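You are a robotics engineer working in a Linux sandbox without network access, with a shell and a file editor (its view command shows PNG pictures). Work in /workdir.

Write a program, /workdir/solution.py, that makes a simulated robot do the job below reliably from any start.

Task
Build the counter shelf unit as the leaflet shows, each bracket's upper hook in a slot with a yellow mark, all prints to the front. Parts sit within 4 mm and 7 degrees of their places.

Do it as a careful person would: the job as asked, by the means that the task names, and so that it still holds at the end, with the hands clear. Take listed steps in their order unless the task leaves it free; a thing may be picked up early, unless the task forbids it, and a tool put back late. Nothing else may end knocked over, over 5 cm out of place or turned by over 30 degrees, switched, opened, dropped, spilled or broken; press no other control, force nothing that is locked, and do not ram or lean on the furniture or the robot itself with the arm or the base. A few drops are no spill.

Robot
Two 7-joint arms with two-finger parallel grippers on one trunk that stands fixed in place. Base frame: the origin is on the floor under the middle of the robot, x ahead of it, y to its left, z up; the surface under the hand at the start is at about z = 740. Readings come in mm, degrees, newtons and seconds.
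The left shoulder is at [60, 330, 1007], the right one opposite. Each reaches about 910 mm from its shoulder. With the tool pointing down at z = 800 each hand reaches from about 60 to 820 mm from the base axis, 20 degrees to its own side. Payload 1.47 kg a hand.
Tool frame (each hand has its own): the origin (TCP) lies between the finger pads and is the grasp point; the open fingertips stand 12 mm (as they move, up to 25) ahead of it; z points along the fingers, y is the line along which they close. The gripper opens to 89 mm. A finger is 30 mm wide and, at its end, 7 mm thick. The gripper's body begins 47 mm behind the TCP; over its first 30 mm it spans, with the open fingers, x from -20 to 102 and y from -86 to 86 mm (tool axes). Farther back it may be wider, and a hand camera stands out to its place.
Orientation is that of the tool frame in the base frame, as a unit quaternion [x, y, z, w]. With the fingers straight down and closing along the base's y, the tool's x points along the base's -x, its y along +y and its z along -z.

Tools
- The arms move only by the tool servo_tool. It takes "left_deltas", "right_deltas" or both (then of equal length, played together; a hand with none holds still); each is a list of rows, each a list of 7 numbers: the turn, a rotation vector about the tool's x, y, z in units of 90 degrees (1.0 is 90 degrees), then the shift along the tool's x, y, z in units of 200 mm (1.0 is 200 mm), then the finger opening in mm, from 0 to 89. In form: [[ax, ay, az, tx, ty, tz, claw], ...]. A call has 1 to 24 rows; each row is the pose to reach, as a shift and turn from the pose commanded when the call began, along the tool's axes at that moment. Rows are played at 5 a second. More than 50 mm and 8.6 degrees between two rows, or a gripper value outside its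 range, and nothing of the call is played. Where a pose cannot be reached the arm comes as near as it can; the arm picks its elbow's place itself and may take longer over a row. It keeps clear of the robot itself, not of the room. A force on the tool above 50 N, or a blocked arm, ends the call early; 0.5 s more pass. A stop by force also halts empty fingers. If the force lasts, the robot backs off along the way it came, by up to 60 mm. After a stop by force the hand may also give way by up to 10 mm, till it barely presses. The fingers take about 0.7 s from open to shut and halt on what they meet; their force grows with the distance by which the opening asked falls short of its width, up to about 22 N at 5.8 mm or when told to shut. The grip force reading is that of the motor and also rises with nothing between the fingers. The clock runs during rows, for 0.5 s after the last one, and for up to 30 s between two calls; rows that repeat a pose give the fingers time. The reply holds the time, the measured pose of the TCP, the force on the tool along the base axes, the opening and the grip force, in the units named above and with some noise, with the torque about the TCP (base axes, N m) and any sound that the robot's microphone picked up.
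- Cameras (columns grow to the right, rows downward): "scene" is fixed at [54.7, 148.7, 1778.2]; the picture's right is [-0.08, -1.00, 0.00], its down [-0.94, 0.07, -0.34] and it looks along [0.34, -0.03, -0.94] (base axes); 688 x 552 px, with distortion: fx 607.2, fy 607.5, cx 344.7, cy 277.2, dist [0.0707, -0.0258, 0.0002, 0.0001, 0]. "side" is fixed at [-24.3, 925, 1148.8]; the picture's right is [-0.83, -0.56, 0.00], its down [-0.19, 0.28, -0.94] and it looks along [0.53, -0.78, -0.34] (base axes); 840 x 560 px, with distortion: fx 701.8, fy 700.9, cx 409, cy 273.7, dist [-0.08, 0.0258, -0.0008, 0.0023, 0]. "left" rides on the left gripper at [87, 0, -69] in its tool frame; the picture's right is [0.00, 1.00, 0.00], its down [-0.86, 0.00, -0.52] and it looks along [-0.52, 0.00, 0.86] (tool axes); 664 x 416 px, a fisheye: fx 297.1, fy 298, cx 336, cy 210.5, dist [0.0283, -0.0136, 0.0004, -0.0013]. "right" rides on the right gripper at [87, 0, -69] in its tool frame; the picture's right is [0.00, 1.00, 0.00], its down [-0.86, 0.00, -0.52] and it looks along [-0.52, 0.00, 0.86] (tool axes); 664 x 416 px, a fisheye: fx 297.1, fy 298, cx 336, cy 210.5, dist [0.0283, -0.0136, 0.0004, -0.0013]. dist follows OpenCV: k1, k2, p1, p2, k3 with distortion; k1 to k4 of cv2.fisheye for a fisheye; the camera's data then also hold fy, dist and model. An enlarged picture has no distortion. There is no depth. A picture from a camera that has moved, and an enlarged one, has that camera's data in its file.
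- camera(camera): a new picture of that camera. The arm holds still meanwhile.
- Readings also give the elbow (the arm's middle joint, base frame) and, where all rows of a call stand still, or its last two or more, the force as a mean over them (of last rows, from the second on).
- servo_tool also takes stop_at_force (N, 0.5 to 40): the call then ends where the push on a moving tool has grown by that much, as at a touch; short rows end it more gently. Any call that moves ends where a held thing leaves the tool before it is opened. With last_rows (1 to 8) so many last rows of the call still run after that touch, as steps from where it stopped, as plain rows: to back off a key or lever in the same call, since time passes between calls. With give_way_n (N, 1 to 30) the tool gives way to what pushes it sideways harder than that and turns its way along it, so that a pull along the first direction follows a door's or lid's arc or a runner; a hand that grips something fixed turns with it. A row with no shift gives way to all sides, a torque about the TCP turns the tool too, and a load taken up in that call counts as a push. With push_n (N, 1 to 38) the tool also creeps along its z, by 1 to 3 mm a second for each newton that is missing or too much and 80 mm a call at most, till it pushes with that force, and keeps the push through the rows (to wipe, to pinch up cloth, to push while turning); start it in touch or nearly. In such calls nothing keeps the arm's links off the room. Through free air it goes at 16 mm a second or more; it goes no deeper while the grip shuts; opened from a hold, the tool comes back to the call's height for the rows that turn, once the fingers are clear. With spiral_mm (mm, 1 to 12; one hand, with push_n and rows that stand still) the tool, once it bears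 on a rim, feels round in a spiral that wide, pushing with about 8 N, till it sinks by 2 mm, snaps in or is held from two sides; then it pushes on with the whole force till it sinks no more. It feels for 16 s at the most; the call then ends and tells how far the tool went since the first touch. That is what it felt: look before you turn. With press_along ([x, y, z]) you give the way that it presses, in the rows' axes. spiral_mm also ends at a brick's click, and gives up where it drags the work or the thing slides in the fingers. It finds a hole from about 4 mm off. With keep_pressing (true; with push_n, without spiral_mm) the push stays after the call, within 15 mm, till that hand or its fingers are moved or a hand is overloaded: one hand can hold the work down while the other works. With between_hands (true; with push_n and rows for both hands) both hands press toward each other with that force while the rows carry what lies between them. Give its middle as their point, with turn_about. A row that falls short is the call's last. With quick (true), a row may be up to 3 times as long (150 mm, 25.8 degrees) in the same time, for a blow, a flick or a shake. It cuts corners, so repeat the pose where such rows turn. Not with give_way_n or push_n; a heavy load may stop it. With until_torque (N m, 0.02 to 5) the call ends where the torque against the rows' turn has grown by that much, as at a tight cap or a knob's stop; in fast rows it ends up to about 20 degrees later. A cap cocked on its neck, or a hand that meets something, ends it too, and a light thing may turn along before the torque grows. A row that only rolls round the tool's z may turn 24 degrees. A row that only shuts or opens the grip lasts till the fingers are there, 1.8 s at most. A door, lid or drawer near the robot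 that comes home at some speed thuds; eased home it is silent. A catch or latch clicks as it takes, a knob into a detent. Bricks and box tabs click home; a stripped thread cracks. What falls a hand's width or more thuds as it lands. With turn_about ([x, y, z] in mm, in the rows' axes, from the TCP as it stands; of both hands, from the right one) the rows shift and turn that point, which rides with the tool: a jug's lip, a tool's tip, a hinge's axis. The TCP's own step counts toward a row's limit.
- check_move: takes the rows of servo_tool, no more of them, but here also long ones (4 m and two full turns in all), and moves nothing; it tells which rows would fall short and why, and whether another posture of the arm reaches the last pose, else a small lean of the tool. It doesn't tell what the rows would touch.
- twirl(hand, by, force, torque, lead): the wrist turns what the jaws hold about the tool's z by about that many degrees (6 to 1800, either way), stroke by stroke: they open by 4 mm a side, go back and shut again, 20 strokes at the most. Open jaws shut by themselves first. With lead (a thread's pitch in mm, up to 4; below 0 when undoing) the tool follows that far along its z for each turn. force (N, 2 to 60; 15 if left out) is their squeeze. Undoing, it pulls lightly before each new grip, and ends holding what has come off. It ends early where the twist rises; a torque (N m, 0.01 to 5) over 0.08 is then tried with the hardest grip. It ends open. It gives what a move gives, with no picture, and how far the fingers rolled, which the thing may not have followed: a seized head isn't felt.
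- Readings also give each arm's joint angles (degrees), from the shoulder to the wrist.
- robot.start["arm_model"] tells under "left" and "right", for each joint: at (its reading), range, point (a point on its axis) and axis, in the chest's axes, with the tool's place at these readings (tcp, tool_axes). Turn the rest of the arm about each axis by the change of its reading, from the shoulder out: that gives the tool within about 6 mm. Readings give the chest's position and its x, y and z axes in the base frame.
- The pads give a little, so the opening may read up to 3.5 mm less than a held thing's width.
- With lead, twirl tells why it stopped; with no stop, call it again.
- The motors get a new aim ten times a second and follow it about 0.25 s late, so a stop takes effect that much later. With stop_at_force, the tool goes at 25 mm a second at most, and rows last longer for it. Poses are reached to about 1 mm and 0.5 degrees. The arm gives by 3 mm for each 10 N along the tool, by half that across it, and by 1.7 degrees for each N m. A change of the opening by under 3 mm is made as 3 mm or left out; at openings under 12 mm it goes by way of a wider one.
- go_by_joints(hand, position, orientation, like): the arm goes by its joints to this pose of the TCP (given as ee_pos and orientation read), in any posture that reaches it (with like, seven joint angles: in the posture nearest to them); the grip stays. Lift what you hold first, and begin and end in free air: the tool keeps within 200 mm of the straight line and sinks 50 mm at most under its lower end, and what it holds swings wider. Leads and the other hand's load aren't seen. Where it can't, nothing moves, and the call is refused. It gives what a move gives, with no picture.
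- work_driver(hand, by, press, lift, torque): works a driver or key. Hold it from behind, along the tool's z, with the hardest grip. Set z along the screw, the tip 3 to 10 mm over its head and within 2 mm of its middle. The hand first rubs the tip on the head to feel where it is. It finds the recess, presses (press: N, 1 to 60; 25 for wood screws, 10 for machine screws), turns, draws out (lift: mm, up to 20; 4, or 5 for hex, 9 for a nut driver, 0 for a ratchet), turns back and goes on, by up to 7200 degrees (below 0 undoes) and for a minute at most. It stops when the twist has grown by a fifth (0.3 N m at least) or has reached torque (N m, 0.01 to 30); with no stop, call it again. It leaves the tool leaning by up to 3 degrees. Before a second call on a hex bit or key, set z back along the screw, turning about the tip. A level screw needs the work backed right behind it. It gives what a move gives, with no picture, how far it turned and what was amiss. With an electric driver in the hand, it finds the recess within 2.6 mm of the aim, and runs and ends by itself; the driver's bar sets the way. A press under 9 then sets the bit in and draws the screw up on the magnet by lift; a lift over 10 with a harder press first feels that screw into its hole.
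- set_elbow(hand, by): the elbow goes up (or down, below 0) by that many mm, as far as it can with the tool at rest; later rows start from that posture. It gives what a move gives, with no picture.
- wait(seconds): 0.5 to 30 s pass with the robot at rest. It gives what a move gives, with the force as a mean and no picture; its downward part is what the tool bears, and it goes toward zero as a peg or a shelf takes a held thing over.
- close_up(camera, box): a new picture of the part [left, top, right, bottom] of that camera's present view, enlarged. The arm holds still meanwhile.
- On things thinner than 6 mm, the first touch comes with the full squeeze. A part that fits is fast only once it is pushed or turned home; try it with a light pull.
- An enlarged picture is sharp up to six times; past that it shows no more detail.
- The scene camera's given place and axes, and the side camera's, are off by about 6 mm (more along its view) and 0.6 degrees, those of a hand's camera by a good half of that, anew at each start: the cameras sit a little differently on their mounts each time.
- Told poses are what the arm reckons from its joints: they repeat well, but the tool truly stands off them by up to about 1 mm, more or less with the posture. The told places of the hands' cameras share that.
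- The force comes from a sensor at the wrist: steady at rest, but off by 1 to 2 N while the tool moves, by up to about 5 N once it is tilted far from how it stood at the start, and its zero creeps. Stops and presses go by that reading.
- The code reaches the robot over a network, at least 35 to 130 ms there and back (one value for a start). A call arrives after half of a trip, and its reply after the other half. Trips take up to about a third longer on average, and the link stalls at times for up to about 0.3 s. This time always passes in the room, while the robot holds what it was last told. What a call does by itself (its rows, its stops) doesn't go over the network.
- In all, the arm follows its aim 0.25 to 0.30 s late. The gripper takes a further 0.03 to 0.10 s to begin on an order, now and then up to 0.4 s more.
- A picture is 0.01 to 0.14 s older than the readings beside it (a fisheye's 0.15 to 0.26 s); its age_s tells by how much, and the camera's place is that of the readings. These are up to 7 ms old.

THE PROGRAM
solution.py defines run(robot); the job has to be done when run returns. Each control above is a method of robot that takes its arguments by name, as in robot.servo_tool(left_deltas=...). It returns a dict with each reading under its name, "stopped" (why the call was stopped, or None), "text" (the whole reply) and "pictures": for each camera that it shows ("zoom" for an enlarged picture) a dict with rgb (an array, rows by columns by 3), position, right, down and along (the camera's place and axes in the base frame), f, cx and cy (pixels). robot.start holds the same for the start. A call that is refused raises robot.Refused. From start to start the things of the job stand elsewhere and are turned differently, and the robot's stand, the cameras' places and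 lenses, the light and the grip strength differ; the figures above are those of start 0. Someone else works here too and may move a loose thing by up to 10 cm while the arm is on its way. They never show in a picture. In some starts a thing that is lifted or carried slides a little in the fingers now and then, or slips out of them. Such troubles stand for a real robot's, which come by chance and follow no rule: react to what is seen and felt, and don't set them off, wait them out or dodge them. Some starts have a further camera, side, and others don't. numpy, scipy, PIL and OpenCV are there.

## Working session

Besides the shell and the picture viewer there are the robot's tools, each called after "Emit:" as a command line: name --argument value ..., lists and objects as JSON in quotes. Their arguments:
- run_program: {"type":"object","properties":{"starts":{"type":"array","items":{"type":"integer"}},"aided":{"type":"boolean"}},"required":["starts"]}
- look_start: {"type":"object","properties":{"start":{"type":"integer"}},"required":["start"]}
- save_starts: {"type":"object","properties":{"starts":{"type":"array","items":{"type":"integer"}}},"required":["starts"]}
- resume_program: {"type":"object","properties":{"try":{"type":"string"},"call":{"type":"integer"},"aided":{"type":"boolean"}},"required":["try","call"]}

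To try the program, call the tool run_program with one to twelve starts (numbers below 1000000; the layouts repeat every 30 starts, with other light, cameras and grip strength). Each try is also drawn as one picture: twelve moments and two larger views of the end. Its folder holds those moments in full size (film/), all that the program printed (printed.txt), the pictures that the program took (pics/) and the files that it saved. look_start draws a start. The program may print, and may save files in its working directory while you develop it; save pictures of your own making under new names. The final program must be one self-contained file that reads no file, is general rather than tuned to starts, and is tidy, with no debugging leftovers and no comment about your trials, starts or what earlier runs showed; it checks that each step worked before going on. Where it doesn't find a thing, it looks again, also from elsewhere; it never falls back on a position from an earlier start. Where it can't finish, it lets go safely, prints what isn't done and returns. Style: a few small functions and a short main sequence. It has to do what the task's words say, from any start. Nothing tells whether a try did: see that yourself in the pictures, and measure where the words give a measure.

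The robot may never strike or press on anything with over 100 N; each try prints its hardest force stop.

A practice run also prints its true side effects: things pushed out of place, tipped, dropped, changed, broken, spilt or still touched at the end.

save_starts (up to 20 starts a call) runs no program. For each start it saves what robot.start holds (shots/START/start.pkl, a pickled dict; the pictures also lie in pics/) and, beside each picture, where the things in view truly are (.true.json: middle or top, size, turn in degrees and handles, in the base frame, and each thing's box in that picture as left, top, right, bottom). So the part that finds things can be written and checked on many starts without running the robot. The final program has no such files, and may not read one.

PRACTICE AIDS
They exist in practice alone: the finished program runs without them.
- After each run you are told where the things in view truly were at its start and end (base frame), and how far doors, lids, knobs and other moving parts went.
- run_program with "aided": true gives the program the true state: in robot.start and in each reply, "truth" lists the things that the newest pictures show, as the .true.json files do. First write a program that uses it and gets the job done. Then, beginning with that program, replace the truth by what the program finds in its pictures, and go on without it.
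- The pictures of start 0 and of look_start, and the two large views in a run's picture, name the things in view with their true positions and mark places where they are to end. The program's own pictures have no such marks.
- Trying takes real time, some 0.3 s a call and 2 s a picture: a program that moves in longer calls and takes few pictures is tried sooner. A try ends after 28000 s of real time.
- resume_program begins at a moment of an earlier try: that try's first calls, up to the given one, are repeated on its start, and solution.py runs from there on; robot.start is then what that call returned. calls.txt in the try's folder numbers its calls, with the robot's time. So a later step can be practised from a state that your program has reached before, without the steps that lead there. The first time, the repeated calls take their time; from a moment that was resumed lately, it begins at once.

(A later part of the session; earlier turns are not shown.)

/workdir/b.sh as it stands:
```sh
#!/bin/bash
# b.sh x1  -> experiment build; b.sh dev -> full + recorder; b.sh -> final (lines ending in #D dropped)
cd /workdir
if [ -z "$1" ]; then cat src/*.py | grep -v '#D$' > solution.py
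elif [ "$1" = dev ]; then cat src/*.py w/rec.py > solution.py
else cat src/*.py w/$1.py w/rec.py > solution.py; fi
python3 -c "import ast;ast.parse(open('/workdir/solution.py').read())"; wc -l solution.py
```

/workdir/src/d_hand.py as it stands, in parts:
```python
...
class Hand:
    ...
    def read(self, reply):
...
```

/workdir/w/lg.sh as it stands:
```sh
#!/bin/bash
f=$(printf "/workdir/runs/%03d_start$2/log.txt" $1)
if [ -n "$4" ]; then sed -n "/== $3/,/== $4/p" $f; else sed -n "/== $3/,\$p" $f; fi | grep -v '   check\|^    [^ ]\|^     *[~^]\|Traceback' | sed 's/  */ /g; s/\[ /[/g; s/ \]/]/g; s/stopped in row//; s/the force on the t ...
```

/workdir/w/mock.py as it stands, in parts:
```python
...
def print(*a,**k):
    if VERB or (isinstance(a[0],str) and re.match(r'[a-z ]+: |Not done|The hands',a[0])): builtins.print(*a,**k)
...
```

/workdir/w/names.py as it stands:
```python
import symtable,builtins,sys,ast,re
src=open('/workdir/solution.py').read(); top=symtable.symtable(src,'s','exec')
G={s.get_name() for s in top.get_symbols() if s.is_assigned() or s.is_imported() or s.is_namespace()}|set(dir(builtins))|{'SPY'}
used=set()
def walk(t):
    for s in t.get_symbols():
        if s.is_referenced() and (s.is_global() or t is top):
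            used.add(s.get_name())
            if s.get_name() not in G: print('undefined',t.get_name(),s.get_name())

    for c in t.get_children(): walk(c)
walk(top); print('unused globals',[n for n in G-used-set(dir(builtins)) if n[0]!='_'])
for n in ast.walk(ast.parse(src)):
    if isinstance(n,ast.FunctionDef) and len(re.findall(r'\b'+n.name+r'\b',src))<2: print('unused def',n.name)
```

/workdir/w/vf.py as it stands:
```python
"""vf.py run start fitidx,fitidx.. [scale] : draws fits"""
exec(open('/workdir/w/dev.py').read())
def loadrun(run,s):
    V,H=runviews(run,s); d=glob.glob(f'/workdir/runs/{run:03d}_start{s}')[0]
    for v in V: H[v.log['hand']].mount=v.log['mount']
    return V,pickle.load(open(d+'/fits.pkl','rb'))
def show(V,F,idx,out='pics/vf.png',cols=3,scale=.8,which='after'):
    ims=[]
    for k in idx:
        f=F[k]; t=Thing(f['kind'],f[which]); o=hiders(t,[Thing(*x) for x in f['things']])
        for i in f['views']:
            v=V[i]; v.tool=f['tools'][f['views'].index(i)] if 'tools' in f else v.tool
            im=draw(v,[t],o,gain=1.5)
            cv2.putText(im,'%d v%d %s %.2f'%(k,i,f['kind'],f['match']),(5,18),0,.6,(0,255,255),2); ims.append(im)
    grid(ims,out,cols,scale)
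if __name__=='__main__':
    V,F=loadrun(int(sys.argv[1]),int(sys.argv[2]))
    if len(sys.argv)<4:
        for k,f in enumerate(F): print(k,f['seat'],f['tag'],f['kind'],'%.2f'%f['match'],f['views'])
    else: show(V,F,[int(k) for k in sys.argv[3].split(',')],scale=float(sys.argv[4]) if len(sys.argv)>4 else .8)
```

```bash
cd /workdir && grep -c "blocked" runs/04*/log.txt | grep -v ":0"; grep -h "stopped on its way\|has met something" runs/04*/log.txt runs/04*/printed.txt | sort | uniq -c; w/lg.sh 49 326 "lower panel" "upper panel" | grep -v "gone\|stray" | cut -c1-200 | sed -E 's/^\[\(.*/[count]/' | sed -n '38,110p'; cat src/e_plan.py
```

```text
runs/049_start326/log.txt:1
      1 lower panel: the hand was stopped on its way
lower panel: the panel did not come free
[count]
 inspect panel [(0.55, 0.0)]
 inspect panel [(0.54, 0.0)]
 fit panel 0.55 [0.01 0.11 -0.01 0.08 -0.01 -0.02] v [115, 116, 117]
 slide -1.7 None
 slide -1.7 None
 slide -1.7 None
 plan left 13.8 [-96.13 0. 90.77 166.3 -0. 68.88] 28 10.988074805258185
 [667] stop:  1 (left hand): the arm was blocked (forearm on something outside)
lower panel: the hand was stopped on its way
 slide 0.6 None
 slide 0.6 None
 slide 0.6 None
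 plan right 15.0 [-108.13 -0. 90.77 -0. 135. 0.] 27 9.899494936611664
 fit panel 0.83 [0.94 -1.79 0.43 -2.61 0.07 0.19] v [118, 119]
 fit panel 0.84 [-0.02 0.1 0.04 0.05 0.03 0.02] v [120]
 gripped 14.8 [-0.2 1.2 5.] [-0.19 0. 2.17 -0. -0.24 -0.]
lower panel: the panel is not between the fingers
[count]
 inspect panel [(0.67, 0.0)]
 inspect panel [(0.67, 0.0)]
 fit panel 0.67 [-0. 0. -0. 0. 0. 0.] v [131, 132, 133]
 slide 6.2 None
 slide 6.2 None
 slide 6.2 None
 plan right 20.6 [-108.13 0. 90.77 166.3 -0. 68.88] 27 9.899494936611664
 fit panel 0.81 [0.41 0.96 -0.19 0.01 0.13 0.1] v [134, 135]
 fit panel 0.85 [0.13 0. 0.01 0.01 0. -0.02] v [136]
 gripped 15.2 [-0.1 2. 5.2] [0.05 -0. 1.44 0. -0.32 -0.]
lower panel: the panel is not between the fingers
[count]
 inspect panel [(0.63, 0.0)]
 inspect panel [(0.63, 0.0)]
 fit panel 0.62 [-0.01 0. -0. 0.01 0. 0.] v [147, 148, 149]
 slide 16.5 None
 slide 16.5 None
 slide 16.5 None
 plan right 30.9 [108.13 0. 90.77 166.3 0. -68.88] 27 9.899494936611664
 fit panel 0.80 [-0.62 -0.94 -0.96 -0.84 0.19 -0.04] v [150, 151]
 fit panel 0.82 [-0.19 0.11 -0.21 0.21 0.06 -0.03] v [152]
 gripped 11.6 [0.8 1.2 4.7] [0.26 0. 2.05 -0. -0.22 -0.]
 inspect panel [(0.61, 0.0)]
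 fit shown panel 0.61 [-12.38 0.65 8.47 0.3 -9.71 0.54] v [153, 154]
 inspect panel [(0.55, 0.0)]
 fit shown panel 0.55 [-0.06 -0.38 -0.85 0.14 -0.24 -0.19] v [155, 156]
 fit panel 0.50 [0.39 0.19 -0.1 0.02 0.34 0.1] v [157, 158]
 fit panel 0.55 [0.05 -0.11 0.02 0.15 -0. 0.21] v [159]
 gripped 2.9 [-1. -0.5 -0.1] [-0.11 -0. -0.28 -0. -0.02 0.]
 fit upright 0.71 [1.66 3.31 -0. 0.38 -0.1 -0.45] v [160, 161]
 fit upright 0.74 [0.4 0.12 -0.24 0.29 -0.05 -0.67] v [162, 163]
 fit ref upright 0.54 [0.16 -0.05 0.25 -0.01 0.02 0.] v [164]
 fit ref upright 0.69 [0.14 0.62 0.11 -0. 0. -0.] v [164]
 fit held panel 0.82 [26.93 -0.02 -3.78 -0.02 3.27 0.] v [164]
lower panel: the panel has slid too far in the fingers
 inspect panel [(0.72, 0.0)]
 fit shown panel 0.72 [-0.81 -1.12 -0.7 -0.06 0.6 -0.11] v [165, 166]
 fit panel 0.77 [0.2 0.15 0.23 0.2 -0.14 0.03] v [167, 168]
 fit panel 0.76 [0.01 -0.22 0.03 -0.36 0.01 -0.14] v [169]
 gripped 2.9 [0.2 0.7 0.7] [0.35 0. 0.29 0. 0.12 0.]
 fit upright 0.75 [-0.55 -0.32 -0.23 -0.18 0.18 -0.03] v [170, 171]
 fit upright 0.73 [-0.05 -0.18 0.38 -0.23 0.09 0.23] v [172, 173]
 fit ref upright 0.52 [-0.92 0.04 -0.16 0. 0. 0.] v [174]
 fit ref upright 0.64 [0.08 -0.93 -0.66 0. 0. 0.] v [174]
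 fit held panel 0.70 [0.05 0. 1.48 -0. -0.24 -0.] v [174]
 at [-0.43 0.1 202.9]
 fit ref upright 0.53 [-1.07 -0.39 0.17 0. -0. 0.] v [175]
 fit ref upright 0.73 [-0.3 -0.76 -0.01 0. -0.01 0.] v [175]
 fit held panel 0.73 [-0.15 0. -0.42 -0. 0.1 -0.] v [175]
 felt [0. 0. 177. 1.6] at [-0.4 0.73 177.3] [0.5 0.3 0.6]
 felt [0. 0. 20. 0.] at [0.69 0.09 19.98] [0.4 0.2 0.7]
 fit ref upright 0.56 [-0.43 0.02 0.72 -0.01 -0.01 -0.] v [176]
 fit ref upright 0.71 [-0.34 -0.44 0.19 0. -0. 0.] v [176]

# ---------------------------------------------------------------- keeping clear

def skin(boxes, spacing=9.0):
    """Points all over the faces of the boxes."""
    points = []
    for low, high in boxes:
        axes = [np.linspace(a, b, int((b - a) / spacing) + 2) for a, b in zip(low, high)]
        grid = np.stack(np.meshgrid(*axes), -1).reshape(-1, 3)
        points.append(grid[((grid == low) | (grid == high)).any(1)])
    return np.vstack(points)


LIMB = skin([box(42, 42, 42)], 14)


class Relief:
    """How high the things stand over each spot of the table, widened by a few margins."""

    MARGINS, CELL, CORNER = (0, 3, 10, 24), 2.0, np.array([-100.0, -900.0])

    def __init__(self, things, area, floor, afloat):
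        """Outside the area, where nothing is known, the margins stand tall.  Afloat are points in the air."""
        blocks = [apply(t.pose, list(itertools.product(*block.T))) for t in things for block in t.shape.boxes]
        heights, known = np.full((900, 650), TABLE, np.float32), np.zeros((900, 650), np.uint8)
        for corners in sorted(blocks, key=lambda c: c[:, 2].max()):
            cv2.fillConvexPoly(heights, self.outline(corners), float(corners[:, 2].max()))
        cv2.fillConvexPoly(known, self.outline(area), 1)
        feared = np.float32(np.maximum(heights, np.where(cv2.dilate(known, np.ones((61, 61))), floor, max(floor, TABLE + 170))))
        self.layers = np.stack([heights] + [cv2.dilate(feared, cv2.getStructuringElement(cv2.MORPH_ELLIPSE, (m | 1, m | 1))) + m
                                            for m in self.MARGINS[1:]])
        self.afloat = None if afloat is None else KDTree(afloat)
        self.brink = min((corners[:, 0].min() for corners in blocks), default=0)

    def outline(self, points):
        return cv2.convexHull(np.rint((points[:, :2] - self.CORNER) / self.CELL).astype(np.int32))

    def headroom(self, points):
        """For each margin, how high the points are above it."""
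        x, y = np.moveaxis(np.rint((points[..., :2] - self.CORNER) / self.CELL).astype(int), -1, 0)
        return points[..., 2] - self.layers[:, y.clip(0, 899), x.clip(0, 649)]

    def crowding(self, points):
        """For each row of points, how many of the margins it breaks."""
        broken = (self.headroom(points) < 0).any(-1)
        if self.afloat:
            broken |= self.afloat.query(points, distance_upper_bound=40)[0].min(-1) < np.c_[list(self.MARGINS)] + 10
        return broken.sum(0)


@functools.cache
def bare_hand(claw, spared=4):
    """The skin of a hand and the plane on which its pads shut, without so much of the fingertips."""
    fingers = skin([*finger_boxes(claw), box(15, 0, (-20, fingertip(claw)))], 7)
    return np.vstack([skin(BODY), fingers[fingers[:, 2] < fingertip(claw) - spared]])


def strain(hand, path):
    """How awkward the poses are for the arm: 0 easy, 1 just possible."""
    wrist, _, stretch, bend, _, roll = hand.posture(path)
    path = np.reshape(path, (-1, 4, 4))
    links = np.stack([wrist, *(path[:, :3, 3] - back * path[:, :3, 2] for back in (80, 247))])
    gap = norm(links[..., :2] - hand.shoulder[:2] * [1, -1], axis=-1).min(0)
    return np.max([(stretch - 560) / 78, (215 - stretch) / 50, (45 - bend) / 25, (bend - 130) / 25, (roll - 55) / 60,
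                   (260 - gap) / 60, 0 * gap], 0)


def skeleton(hand, path):
    """For each pose, points along the arm from the shoulder to the fingers."""
    path = np.reshape(path, (-1, 4, 4))
    wrist, elbow = hand.posture(path)[:2]
    joints = np.stack([0 * wrist + hand.shoulder, elbow, wrist, path[:, :3, 3] - 247 * path[:, :3, 2], path[:, :3, 3]], 1)
    return np.concatenate([joints[:, 1:] + share * (joints[:, :-1] - joints[:, 1:]) for share in (0, 0.25, 0.5, 0.75)], 1)


def arm_gap(hand, path, mate_path):
    """For each pose, how near the arm comes to the other arm at any of that one's poses."""
    return norm(skeleton(hand, path)[:, :, None] - skeleton(hand.mate, mate_path).reshape(-1, 3), axis=-1).min((1, 2))


def crowding(hand, path, points, relief):
    """How many margins the hand and the forearm break at each pose."""
    path = np.reshape(path, (-1, 4, 4))
    wrist, elbow = hand.posture(path)[:2]
    limb = np.concatenate([(wrist + k * (elbow - wrist))[:, None] + LIMB for k in (0, 0.2, 0.4)], 1)
    body = points @ path[:, :3, :3].transpose(0, 2, 1) + path[:, None, :3, 3]
    return relief.crowding(np.concatenate([body, limb], 1))


def winding(hand, path):
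    """The wrist's spin along a path that starts where the hand is."""
    spin = np.unwrap(hand.posture([hand.pose, *path])[4], period=360)
    return spin + 360 * np.round((hand.side * hand.joints[6] - spin[0]) / 360)


def route(hand, goal, relief):
    """A short path to the goal that the arm can follow, clear of all things; a load is kept well over the table."""
    points, ends = hand.points(), (np.r_[hand.pose[:3, 3], 0], np.r_[goal[:3, 3], 1])
    turn = min((Turn(hand.pose, goal, k) for k in (0, -1, 1)),
               key=lambda t: max(abs(winding(hand, t.path(ends, 45))[-1]), 185))
    limit = max(1.0, *strain(hand, [hand.pose, goal])) + 0.03
    berth = min(220, *arm_gap(hand, [hand.pose, goal], hand.mate.pose)) - 5

    def cost(stops):
        path = turn.path([ends[0], *stops, ends[1]], 22)
        spin = np.abs(winding(hand, path))
        awkward = (strain(hand, path) - limit).clip(0).sum() + (spin - max(185, spin[0], spin[-1])).clip(0).sum() / 20
        awkward += (berth - arm_gap(hand, path, hand.mate.pose)).clip(0).sum() / 50
        broken = crowding(hand, path, points, relief)
        broken[0] = min(broken[0], 2)
        risky = np.array([0, 40, 400, 2000 if broken[-1] == 3 else 1e4, 1e4])[broken]
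        risky = risky + 0.3 * bool(hand.load) * (relief.brink + 110 - path[:, 0, 3]).clip(0)
        return 22 * len(path) + risky.sum() + (1e4 + 1e3 * awkward) * (awkward > 0)

    top = max(ends[0][2], ends[1][2])
    tries = [np.array([[*ends[0][:2], top + up, 0], [*ends[1][:2], top + up, 1]]) for up in (0, 40, 90, 160, 240)]
    tries = [np.linspace(*ends, 4)[1:3]] + tries
    ranked = sorted(((cost(stops), k) for k, stops in enumerate(tries)))
    for attempt in range(400):
        best = tries[ranked[0][1]]
        if ranked[0][0] < 22 * len(turn.path([ends[0], *best, ends[1]], 22)) + 100 + 5 * attempt:
            break
        stops = tries[ranked[RANDOM.integers(min(4, len(ranked)))][1]]
        stops = stops + RANDOM.normal(size=(2, 4)) * [1, 1, 0.6, 0.004] * RANDOM.choice([15, 50, 120])
        tries.append(stops.clip([180, -620, TABLE, 0], [900, 640, 1300, 1]))
        ranked = sorted(ranked + [(cost(tries[-1]), len(tries) - 1)])
    if ranked[0][0] >= 1e4:
        raise Trouble("no free path")
    return turn.path([ends[0], *tries[ranked[0][1]], ends[1]], 45)
```

```bash
cd /workdir && python3 - <<'EOF'
import glob,re
for f in sorted(glob.glob('runs/03[1-9]*/log.txt')+glob.glob('runs/04*/log.txt')):
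    L=[l for l in open(f).read().split('\n') if not re.match(r'\s+(stray|gone|short|unwind|check)',l)]; plan=None
    for i,l in enumerate(L):
        if l.startswith('== '): seat=l.split(' call')[0][3:]
        m=re.match(r' plan (\w+) \S+ \[.*\] (\d+) (\S+)$',l)
        if m: plan=float(m[3])
        if l.startswith('  gripped'):
            if plan: print(f.split('/')[1],seat,'wedge %.1f'%plan,re.sub(' +',' ',l)[:70],'|',' / '.join(re.sub(' +',' ',x)[:48] for x in L[i+1:i+3]))
            plan=None
EOF
cat > /tmp/v326.py <<'EOF'
__name__='x'; exec(open('/workdir/w/vf.py').read())
NMAX=153
V,F=loadrun(49,326); idx=[k for k,f in enumerate(F) if f['views'] in([72],[88],[104],[120],[136],[152])]
show(V,F,idx,out='/workdir/pics/a.png',cols=3,scale=.5)
EOF
python3 /tmp/v326.py; python3 -c "
import cv2; im=cv2.imread('/workdir/pics/a.png'); print(im.shape)"
```

```text
031_start143 right upright wedge 8.0  gripped 20.0 [ 1.1 0.5 -1.6] [-0.16 -0. -1.15 -0. 0.03 0. ] |  fit base 0.68 [ 1.49 -0.75 -0.96 0.01 0.08 -0.1 /  fit ref base 0.71 [-1.87 0.34 0.49 0. -0. 0.01]
033_start172 upper right bracket wedge 5.9  gripped 0.0 [-2.1 3.8 25. ] [ 3.21 0. 8.66 -0. 0.52 -0. ] | upper right bracket: the bracket is not between  /  fit seated bracket 0.20 [-0.19 0.66 -3.69 -0.46
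033_start173 right upright wedge 8.0  gripped 19.9 [0. 0.1 0.1] [ 0.57 -0. -0.29 0. 0.13 -0. ] |  fit base 0.60 [-0.39 -0.44 -1.22 0.05 -0.01 -0. /  fit ref base 0.67 [ 0.89 0.87 0.55 0.01 -0.01 0
033_start177 bottom fence wedge 9.9  gripped 0.0 [-1.3 -0.1 5.6] [-1.3 -0. 6.09 -0. -0.32 -0. ] | bottom fence: the fence is not between the finge /  fit seated fence 0.55 [ 0.04 -0.03 -9.73 -0.53 
034_start178 header wedge 11.0  gripped 4.0 [-0.1 1.7 1.3] [-0.01 0. 0.35 -0. -0.1 0. ] |  inspect header [(0.67, 0.3)] /  fit shown header 0.67 [ 0.28 0.74 -3.78 -0.01 -
034_start181 lower left divider wedge 5.9  gripped 6.4 [-1.4 0.3 7.6] [ 0.39 -0. 3.17 0. -0.12 -0. ] |  inspect divider [(0.72, 0.0)] /  fit shown divider 0.72 [-0.13 0.45 -2.97 0.13 1
034_start182 lower panel wedge 9.9  gripped 11.3 [-0.1 2.4 4.9] [-0.88 -0. 2.31 0. -0.06 -0. ] |  inspect panel [(0.7, 0.0)] /  fit shown panel 0.70 [-2.09 -0.32 0.85 1.12 -3.
034_start187 header wedge 9.9  gripped 9.9 [-0.1 0.4 5.6] [ 0.84 0. 3.77 -0. 0.04 0. ] |  inspect header [(0.7, 0.3)] /  fit shown header 0.70 [-3.41 1.27 -8. 1.34 7.52
034_start190 lower fence wedge 5.9  gripped 9.1 [-1.6 0.5 2.9] [ 0.36 -0. -2.41 0. 0.04 0. ] |  inspect fence [(0.64, 0.0), (0.64, 0.0), (0.64, /  fit shown fence 0.64 [ -2.09 0.08 -20.57 0.13 -
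034_start200 lower panel wedge 18.4  gripped 21.7 [ 1.2 -4.9 5. ] [ 0.09 0. 2.28 -0. 0.02 -0. ] |  inspect panel [(0.7, 0.0)] /  fit shown panel 0.70 [ 0.43 0.22 -2.19 0.18 1.1
034_start200 upper left divider wedge 9.9  gripped 10.5 [0.4 3.7 8.3] [-0.94 -0. 2.08 0. -0.13 -0. ] |  DROP divider ('carry', 1) [340. 207. 935.] / upper left divider: the divider was made to fall
037_start194 upper panel wedge 9.9  gripped 12.4 [-0.7 2.2 5.1] [-0.84 0. 0.96 -0. 0.25 0. ] |  inspect panel [(0.73, 0.0)] /  fit shown panel 0.73 [ 1.02 0.45 2.36 -0.45 0. 
039_start203 right upright wedge 8.0  gripped 20.0 [-0.4 -0.5 -0.2] [ 0.3 -0. -0.33 -0. -0.13 0. ] |  fit base 0.65 [ 0.67 0.58 -0.74 0.04 -0.03 0.28 /  fit ref base 0.67 [-0.55 0.02 0.48 0. 0. -0.01]
039_start203 upper panel wedge 9.9  gripped 12.9 [-0.4 -0.1 3. ] [-0.37 0. 0.29 -0. 0.05 0. ] |  inspect panel [(0.59, 0.0)] /  fit shown panel 0.59 [ 1.93 0.16 1.32 -0.15 0.1
039_start205 lower right bracket wedge 5.9  gripped 7.2 [0.1 0.3 3.1] [-0.55 -0. 1.85 -0. -0.13 -0. ] |  [816] stop: stopped in row 4 (right hand): the  / lower right bracket: the bracket slipped from th
039_start210 right upright wedge 8.0  gripped 26.4 [-0.5 0.3 1.9] [-0.94 0. 0.26 -0. 0.02 0. ] |  inspect upright [(0.34, 0.3)] /  fit shown upright 0.34 [-3.91 0.98 2.5 -0.01 0.
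039_start210 upper panel wedge 18.4  gripped 20.7 [-0.8 0.1 3.3] [-0.03 0. 1.83 -0. 0.13 -0. ] |  inspect panel [(0.69, 0.0)] /  fit shown panel 0.69 [ 1.07 0.14 -0.2 -0.04 0.2
039_start210 lower fence wedge 5.9  gripped 6.9 [0.4 0.7 3.2] [-0.26 -0. 1.15 0. 0.18 -0. ] |  inspect fence [(0.68, -0.3), (0.68, -0.28), (0. /  fit shown fence 0.68 [ 1.16 -0.46 26.25 -0.03 -
039_start210 upper right divider wedge 5.9  gripped 0.0 [ 0.6 1.1 -0.3] [-0.42 -0. 0.63 0. 0.07 0. ] | upper right divider: the divider is not between  /  fit seated divider 0.22 [-1.4 -0.46 1.19 -0.48 
039_start211 lower panel wedge 9.9  gripped 13.3 [-0.1 0.3 3.5] [-0.42 -0. 1.77 0. 0.17 -0. ] |  inspect panel [(0.72, 0.0)] /  fit shown panel 0.72 [ 0.12 -0.42 -19.32 -0.36 
039_start216 upper panel wedge 9.9  gripped 5.5 [ 3.4 -0.3 6.2] [ 3.9 -0. 6.11 0. 0.6 0. ] |  [550] stop: stopped in row 22 (right hand): the / upper panel: the panel slipped from the fingers
039_start216 upper panel wedge 9.9  gripped 8.2 [-2.6 -0.5 5.8] [ 0.92 0. 1.14 -0. -0.17 -0. ] |  [634] stop: stopped in row 8 (left hand): the h / upper panel: the panel slipped from the fingers
039_start224 lower right divider wedge 11.0  gripped 10.8 [0.6 0.2 0.1] [-0.71 0. -0.07 -0. -0.24 -0. ] |  inspect divider [(0.41, 0.0)] /  fit shown divider 0.41 [ 5.34 3.18 -0.02 -1.95 
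039_start227 upper panel wedge 9.9  gripped 11.9 [-0.9 1.3 2. ] [ 0.11 -0. 0.24 0. 0.38 -0. ] |  inspect panel [(0.74, 0.0)] /  fit shown panel 0.74 [-2.51 0.92 -0.16 -0.03 0.
043_start263 right upright wedge 8.0  gripped 20.0 [0.6 0.1 1.2] [ 0.04 -0. -0.35 -0. -0.25 -0. ] |  fit base 0.62 [ 0.75 -0.09 -0.88 0.03 -0.03 -0. /  fit ref base 0.76 [-0.98 0.51 -0.13 -0. -0. 0. 
043_start272 upper panel wedge 18.4  gripped 20.4 [-0.1 -0.7 8.1] [ 2.35 -0. 3.42 0. 0.08 0. ] |  [507] stop: stopped in row 8 (right hand): the  / upper panel: the panel did not come free
043_start272 upper panel wedge 18.4  gripped 20.8 [ 0.3 -0.7 5.2] [-1.21 0. 1.8 -0. 0.38 -0. ] |  inspect panel [(0.75, 0.0)] /  fit shown panel 0.75 [-3.34 0.97 0.2 -0.19 0.25
043_start272 upper left divider wedge 5.9  gripped 6.8 [ 1.7 -0.9 -0.2] [ 0.4 -0. 0.68 -0. 0.1 -0. ] |  inspect divider [(0.71, 0.0)] /  fit shown divider 0.71 [ 1.49 0.12 3.09 -0.3 0.
049_start326 lower panel wedge 9.9  gripped 15.2 [-4.8 -0.6 8.1] [ 1.08 -0. 3.26 0. -0.05 -0. ] | lower panel: the panel is not between the finger / [('pla', 0.56, 478, -181, 750), ('sma', 0.55, 30
049_start326 lower panel wedge 11.0  gripped 16.0 [ 2.3 -0.1 1.2] [-0.24 -0. 0.77 0. 0.34 -0. ] | lower panel: the panel is not between the finger / [('pla', 0.56, 478, -181, 750), ('sma', 0.55, 30
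049_start326 lower panel wedge 9.9  gripped 13.7 [-4.2 0. 5.3] [-2.04 -0. 4.07 0. -0.57 -0. ] |  [599] stop: stopped in row 22 (left hand): the  / lower panel: the panel did not come free
049_start326 lower panel wedge 9.9  gripped 14.8 [-0.2 1.2 5. ] [-0.19 0. 2.17 -0. -0.24 -0. ] | lower panel: the panel is not between the finger / [('sma', 0.55, 303, 73, 751), ('hol', 0.6, 566, 
049_start326 lower panel wedge 9.9  gripped 15.2 [-0.1 2. 5.2] [ 0.05 -0. 1.44 0. -0.32 -0. ] | lower panel: the panel is not between the finger / [('sma', 0.55, 303, 73, 751), ('hol', 0.6, 566, 
049_start326 lower panel wedge 9.9  gripped 11.6 [0.8 1.2 4.7] [ 0.26 0. 2.05 -0. -0.22 -0. ] |  inspect panel [(0.61, 0.0)] /  fit shown panel 0.61 [-12.38 0.65 8.47 0.3 -9.7
(664, 996, 3)
```

View /workdir/pics/a.png

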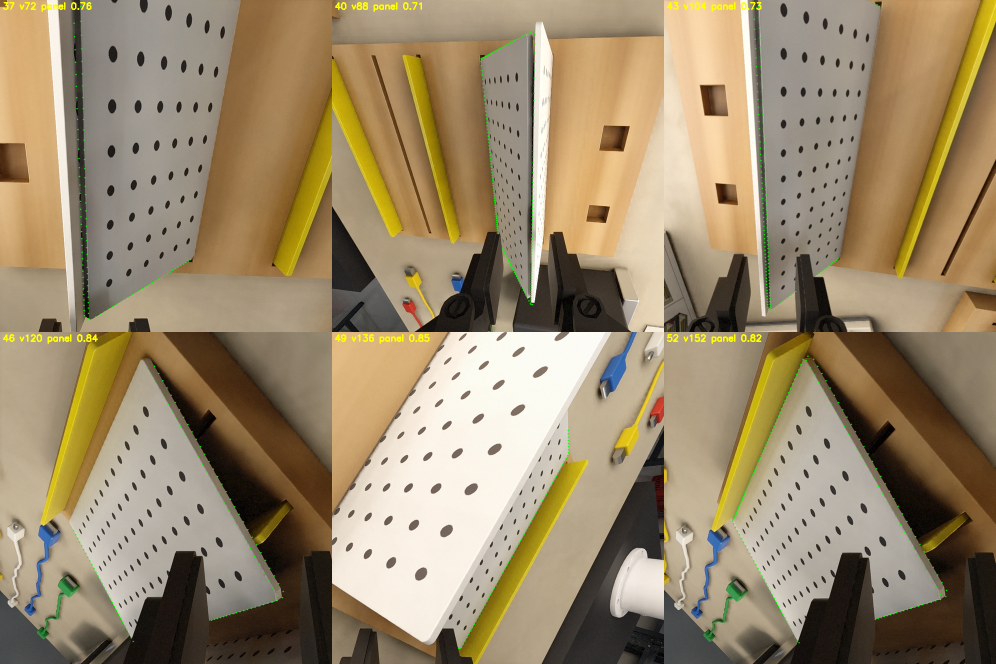

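```bash
cd /workdir && ./b.sh && python3 w/names.py; grep -c '#D' solution.py; awk 'length>132' solution.py | wc -l; grep -n "note(\|pickle\|truth\|open(" solution.py; cp solution.py old/final_050.py; cp -r src old/src_050; md5sum solution.py
```

```text
2082 solution.py
unused globals ['run', 'SPY']
unused def run
0
0
1912c3bb95e4175731b711c639bb5e83  solution.py
```

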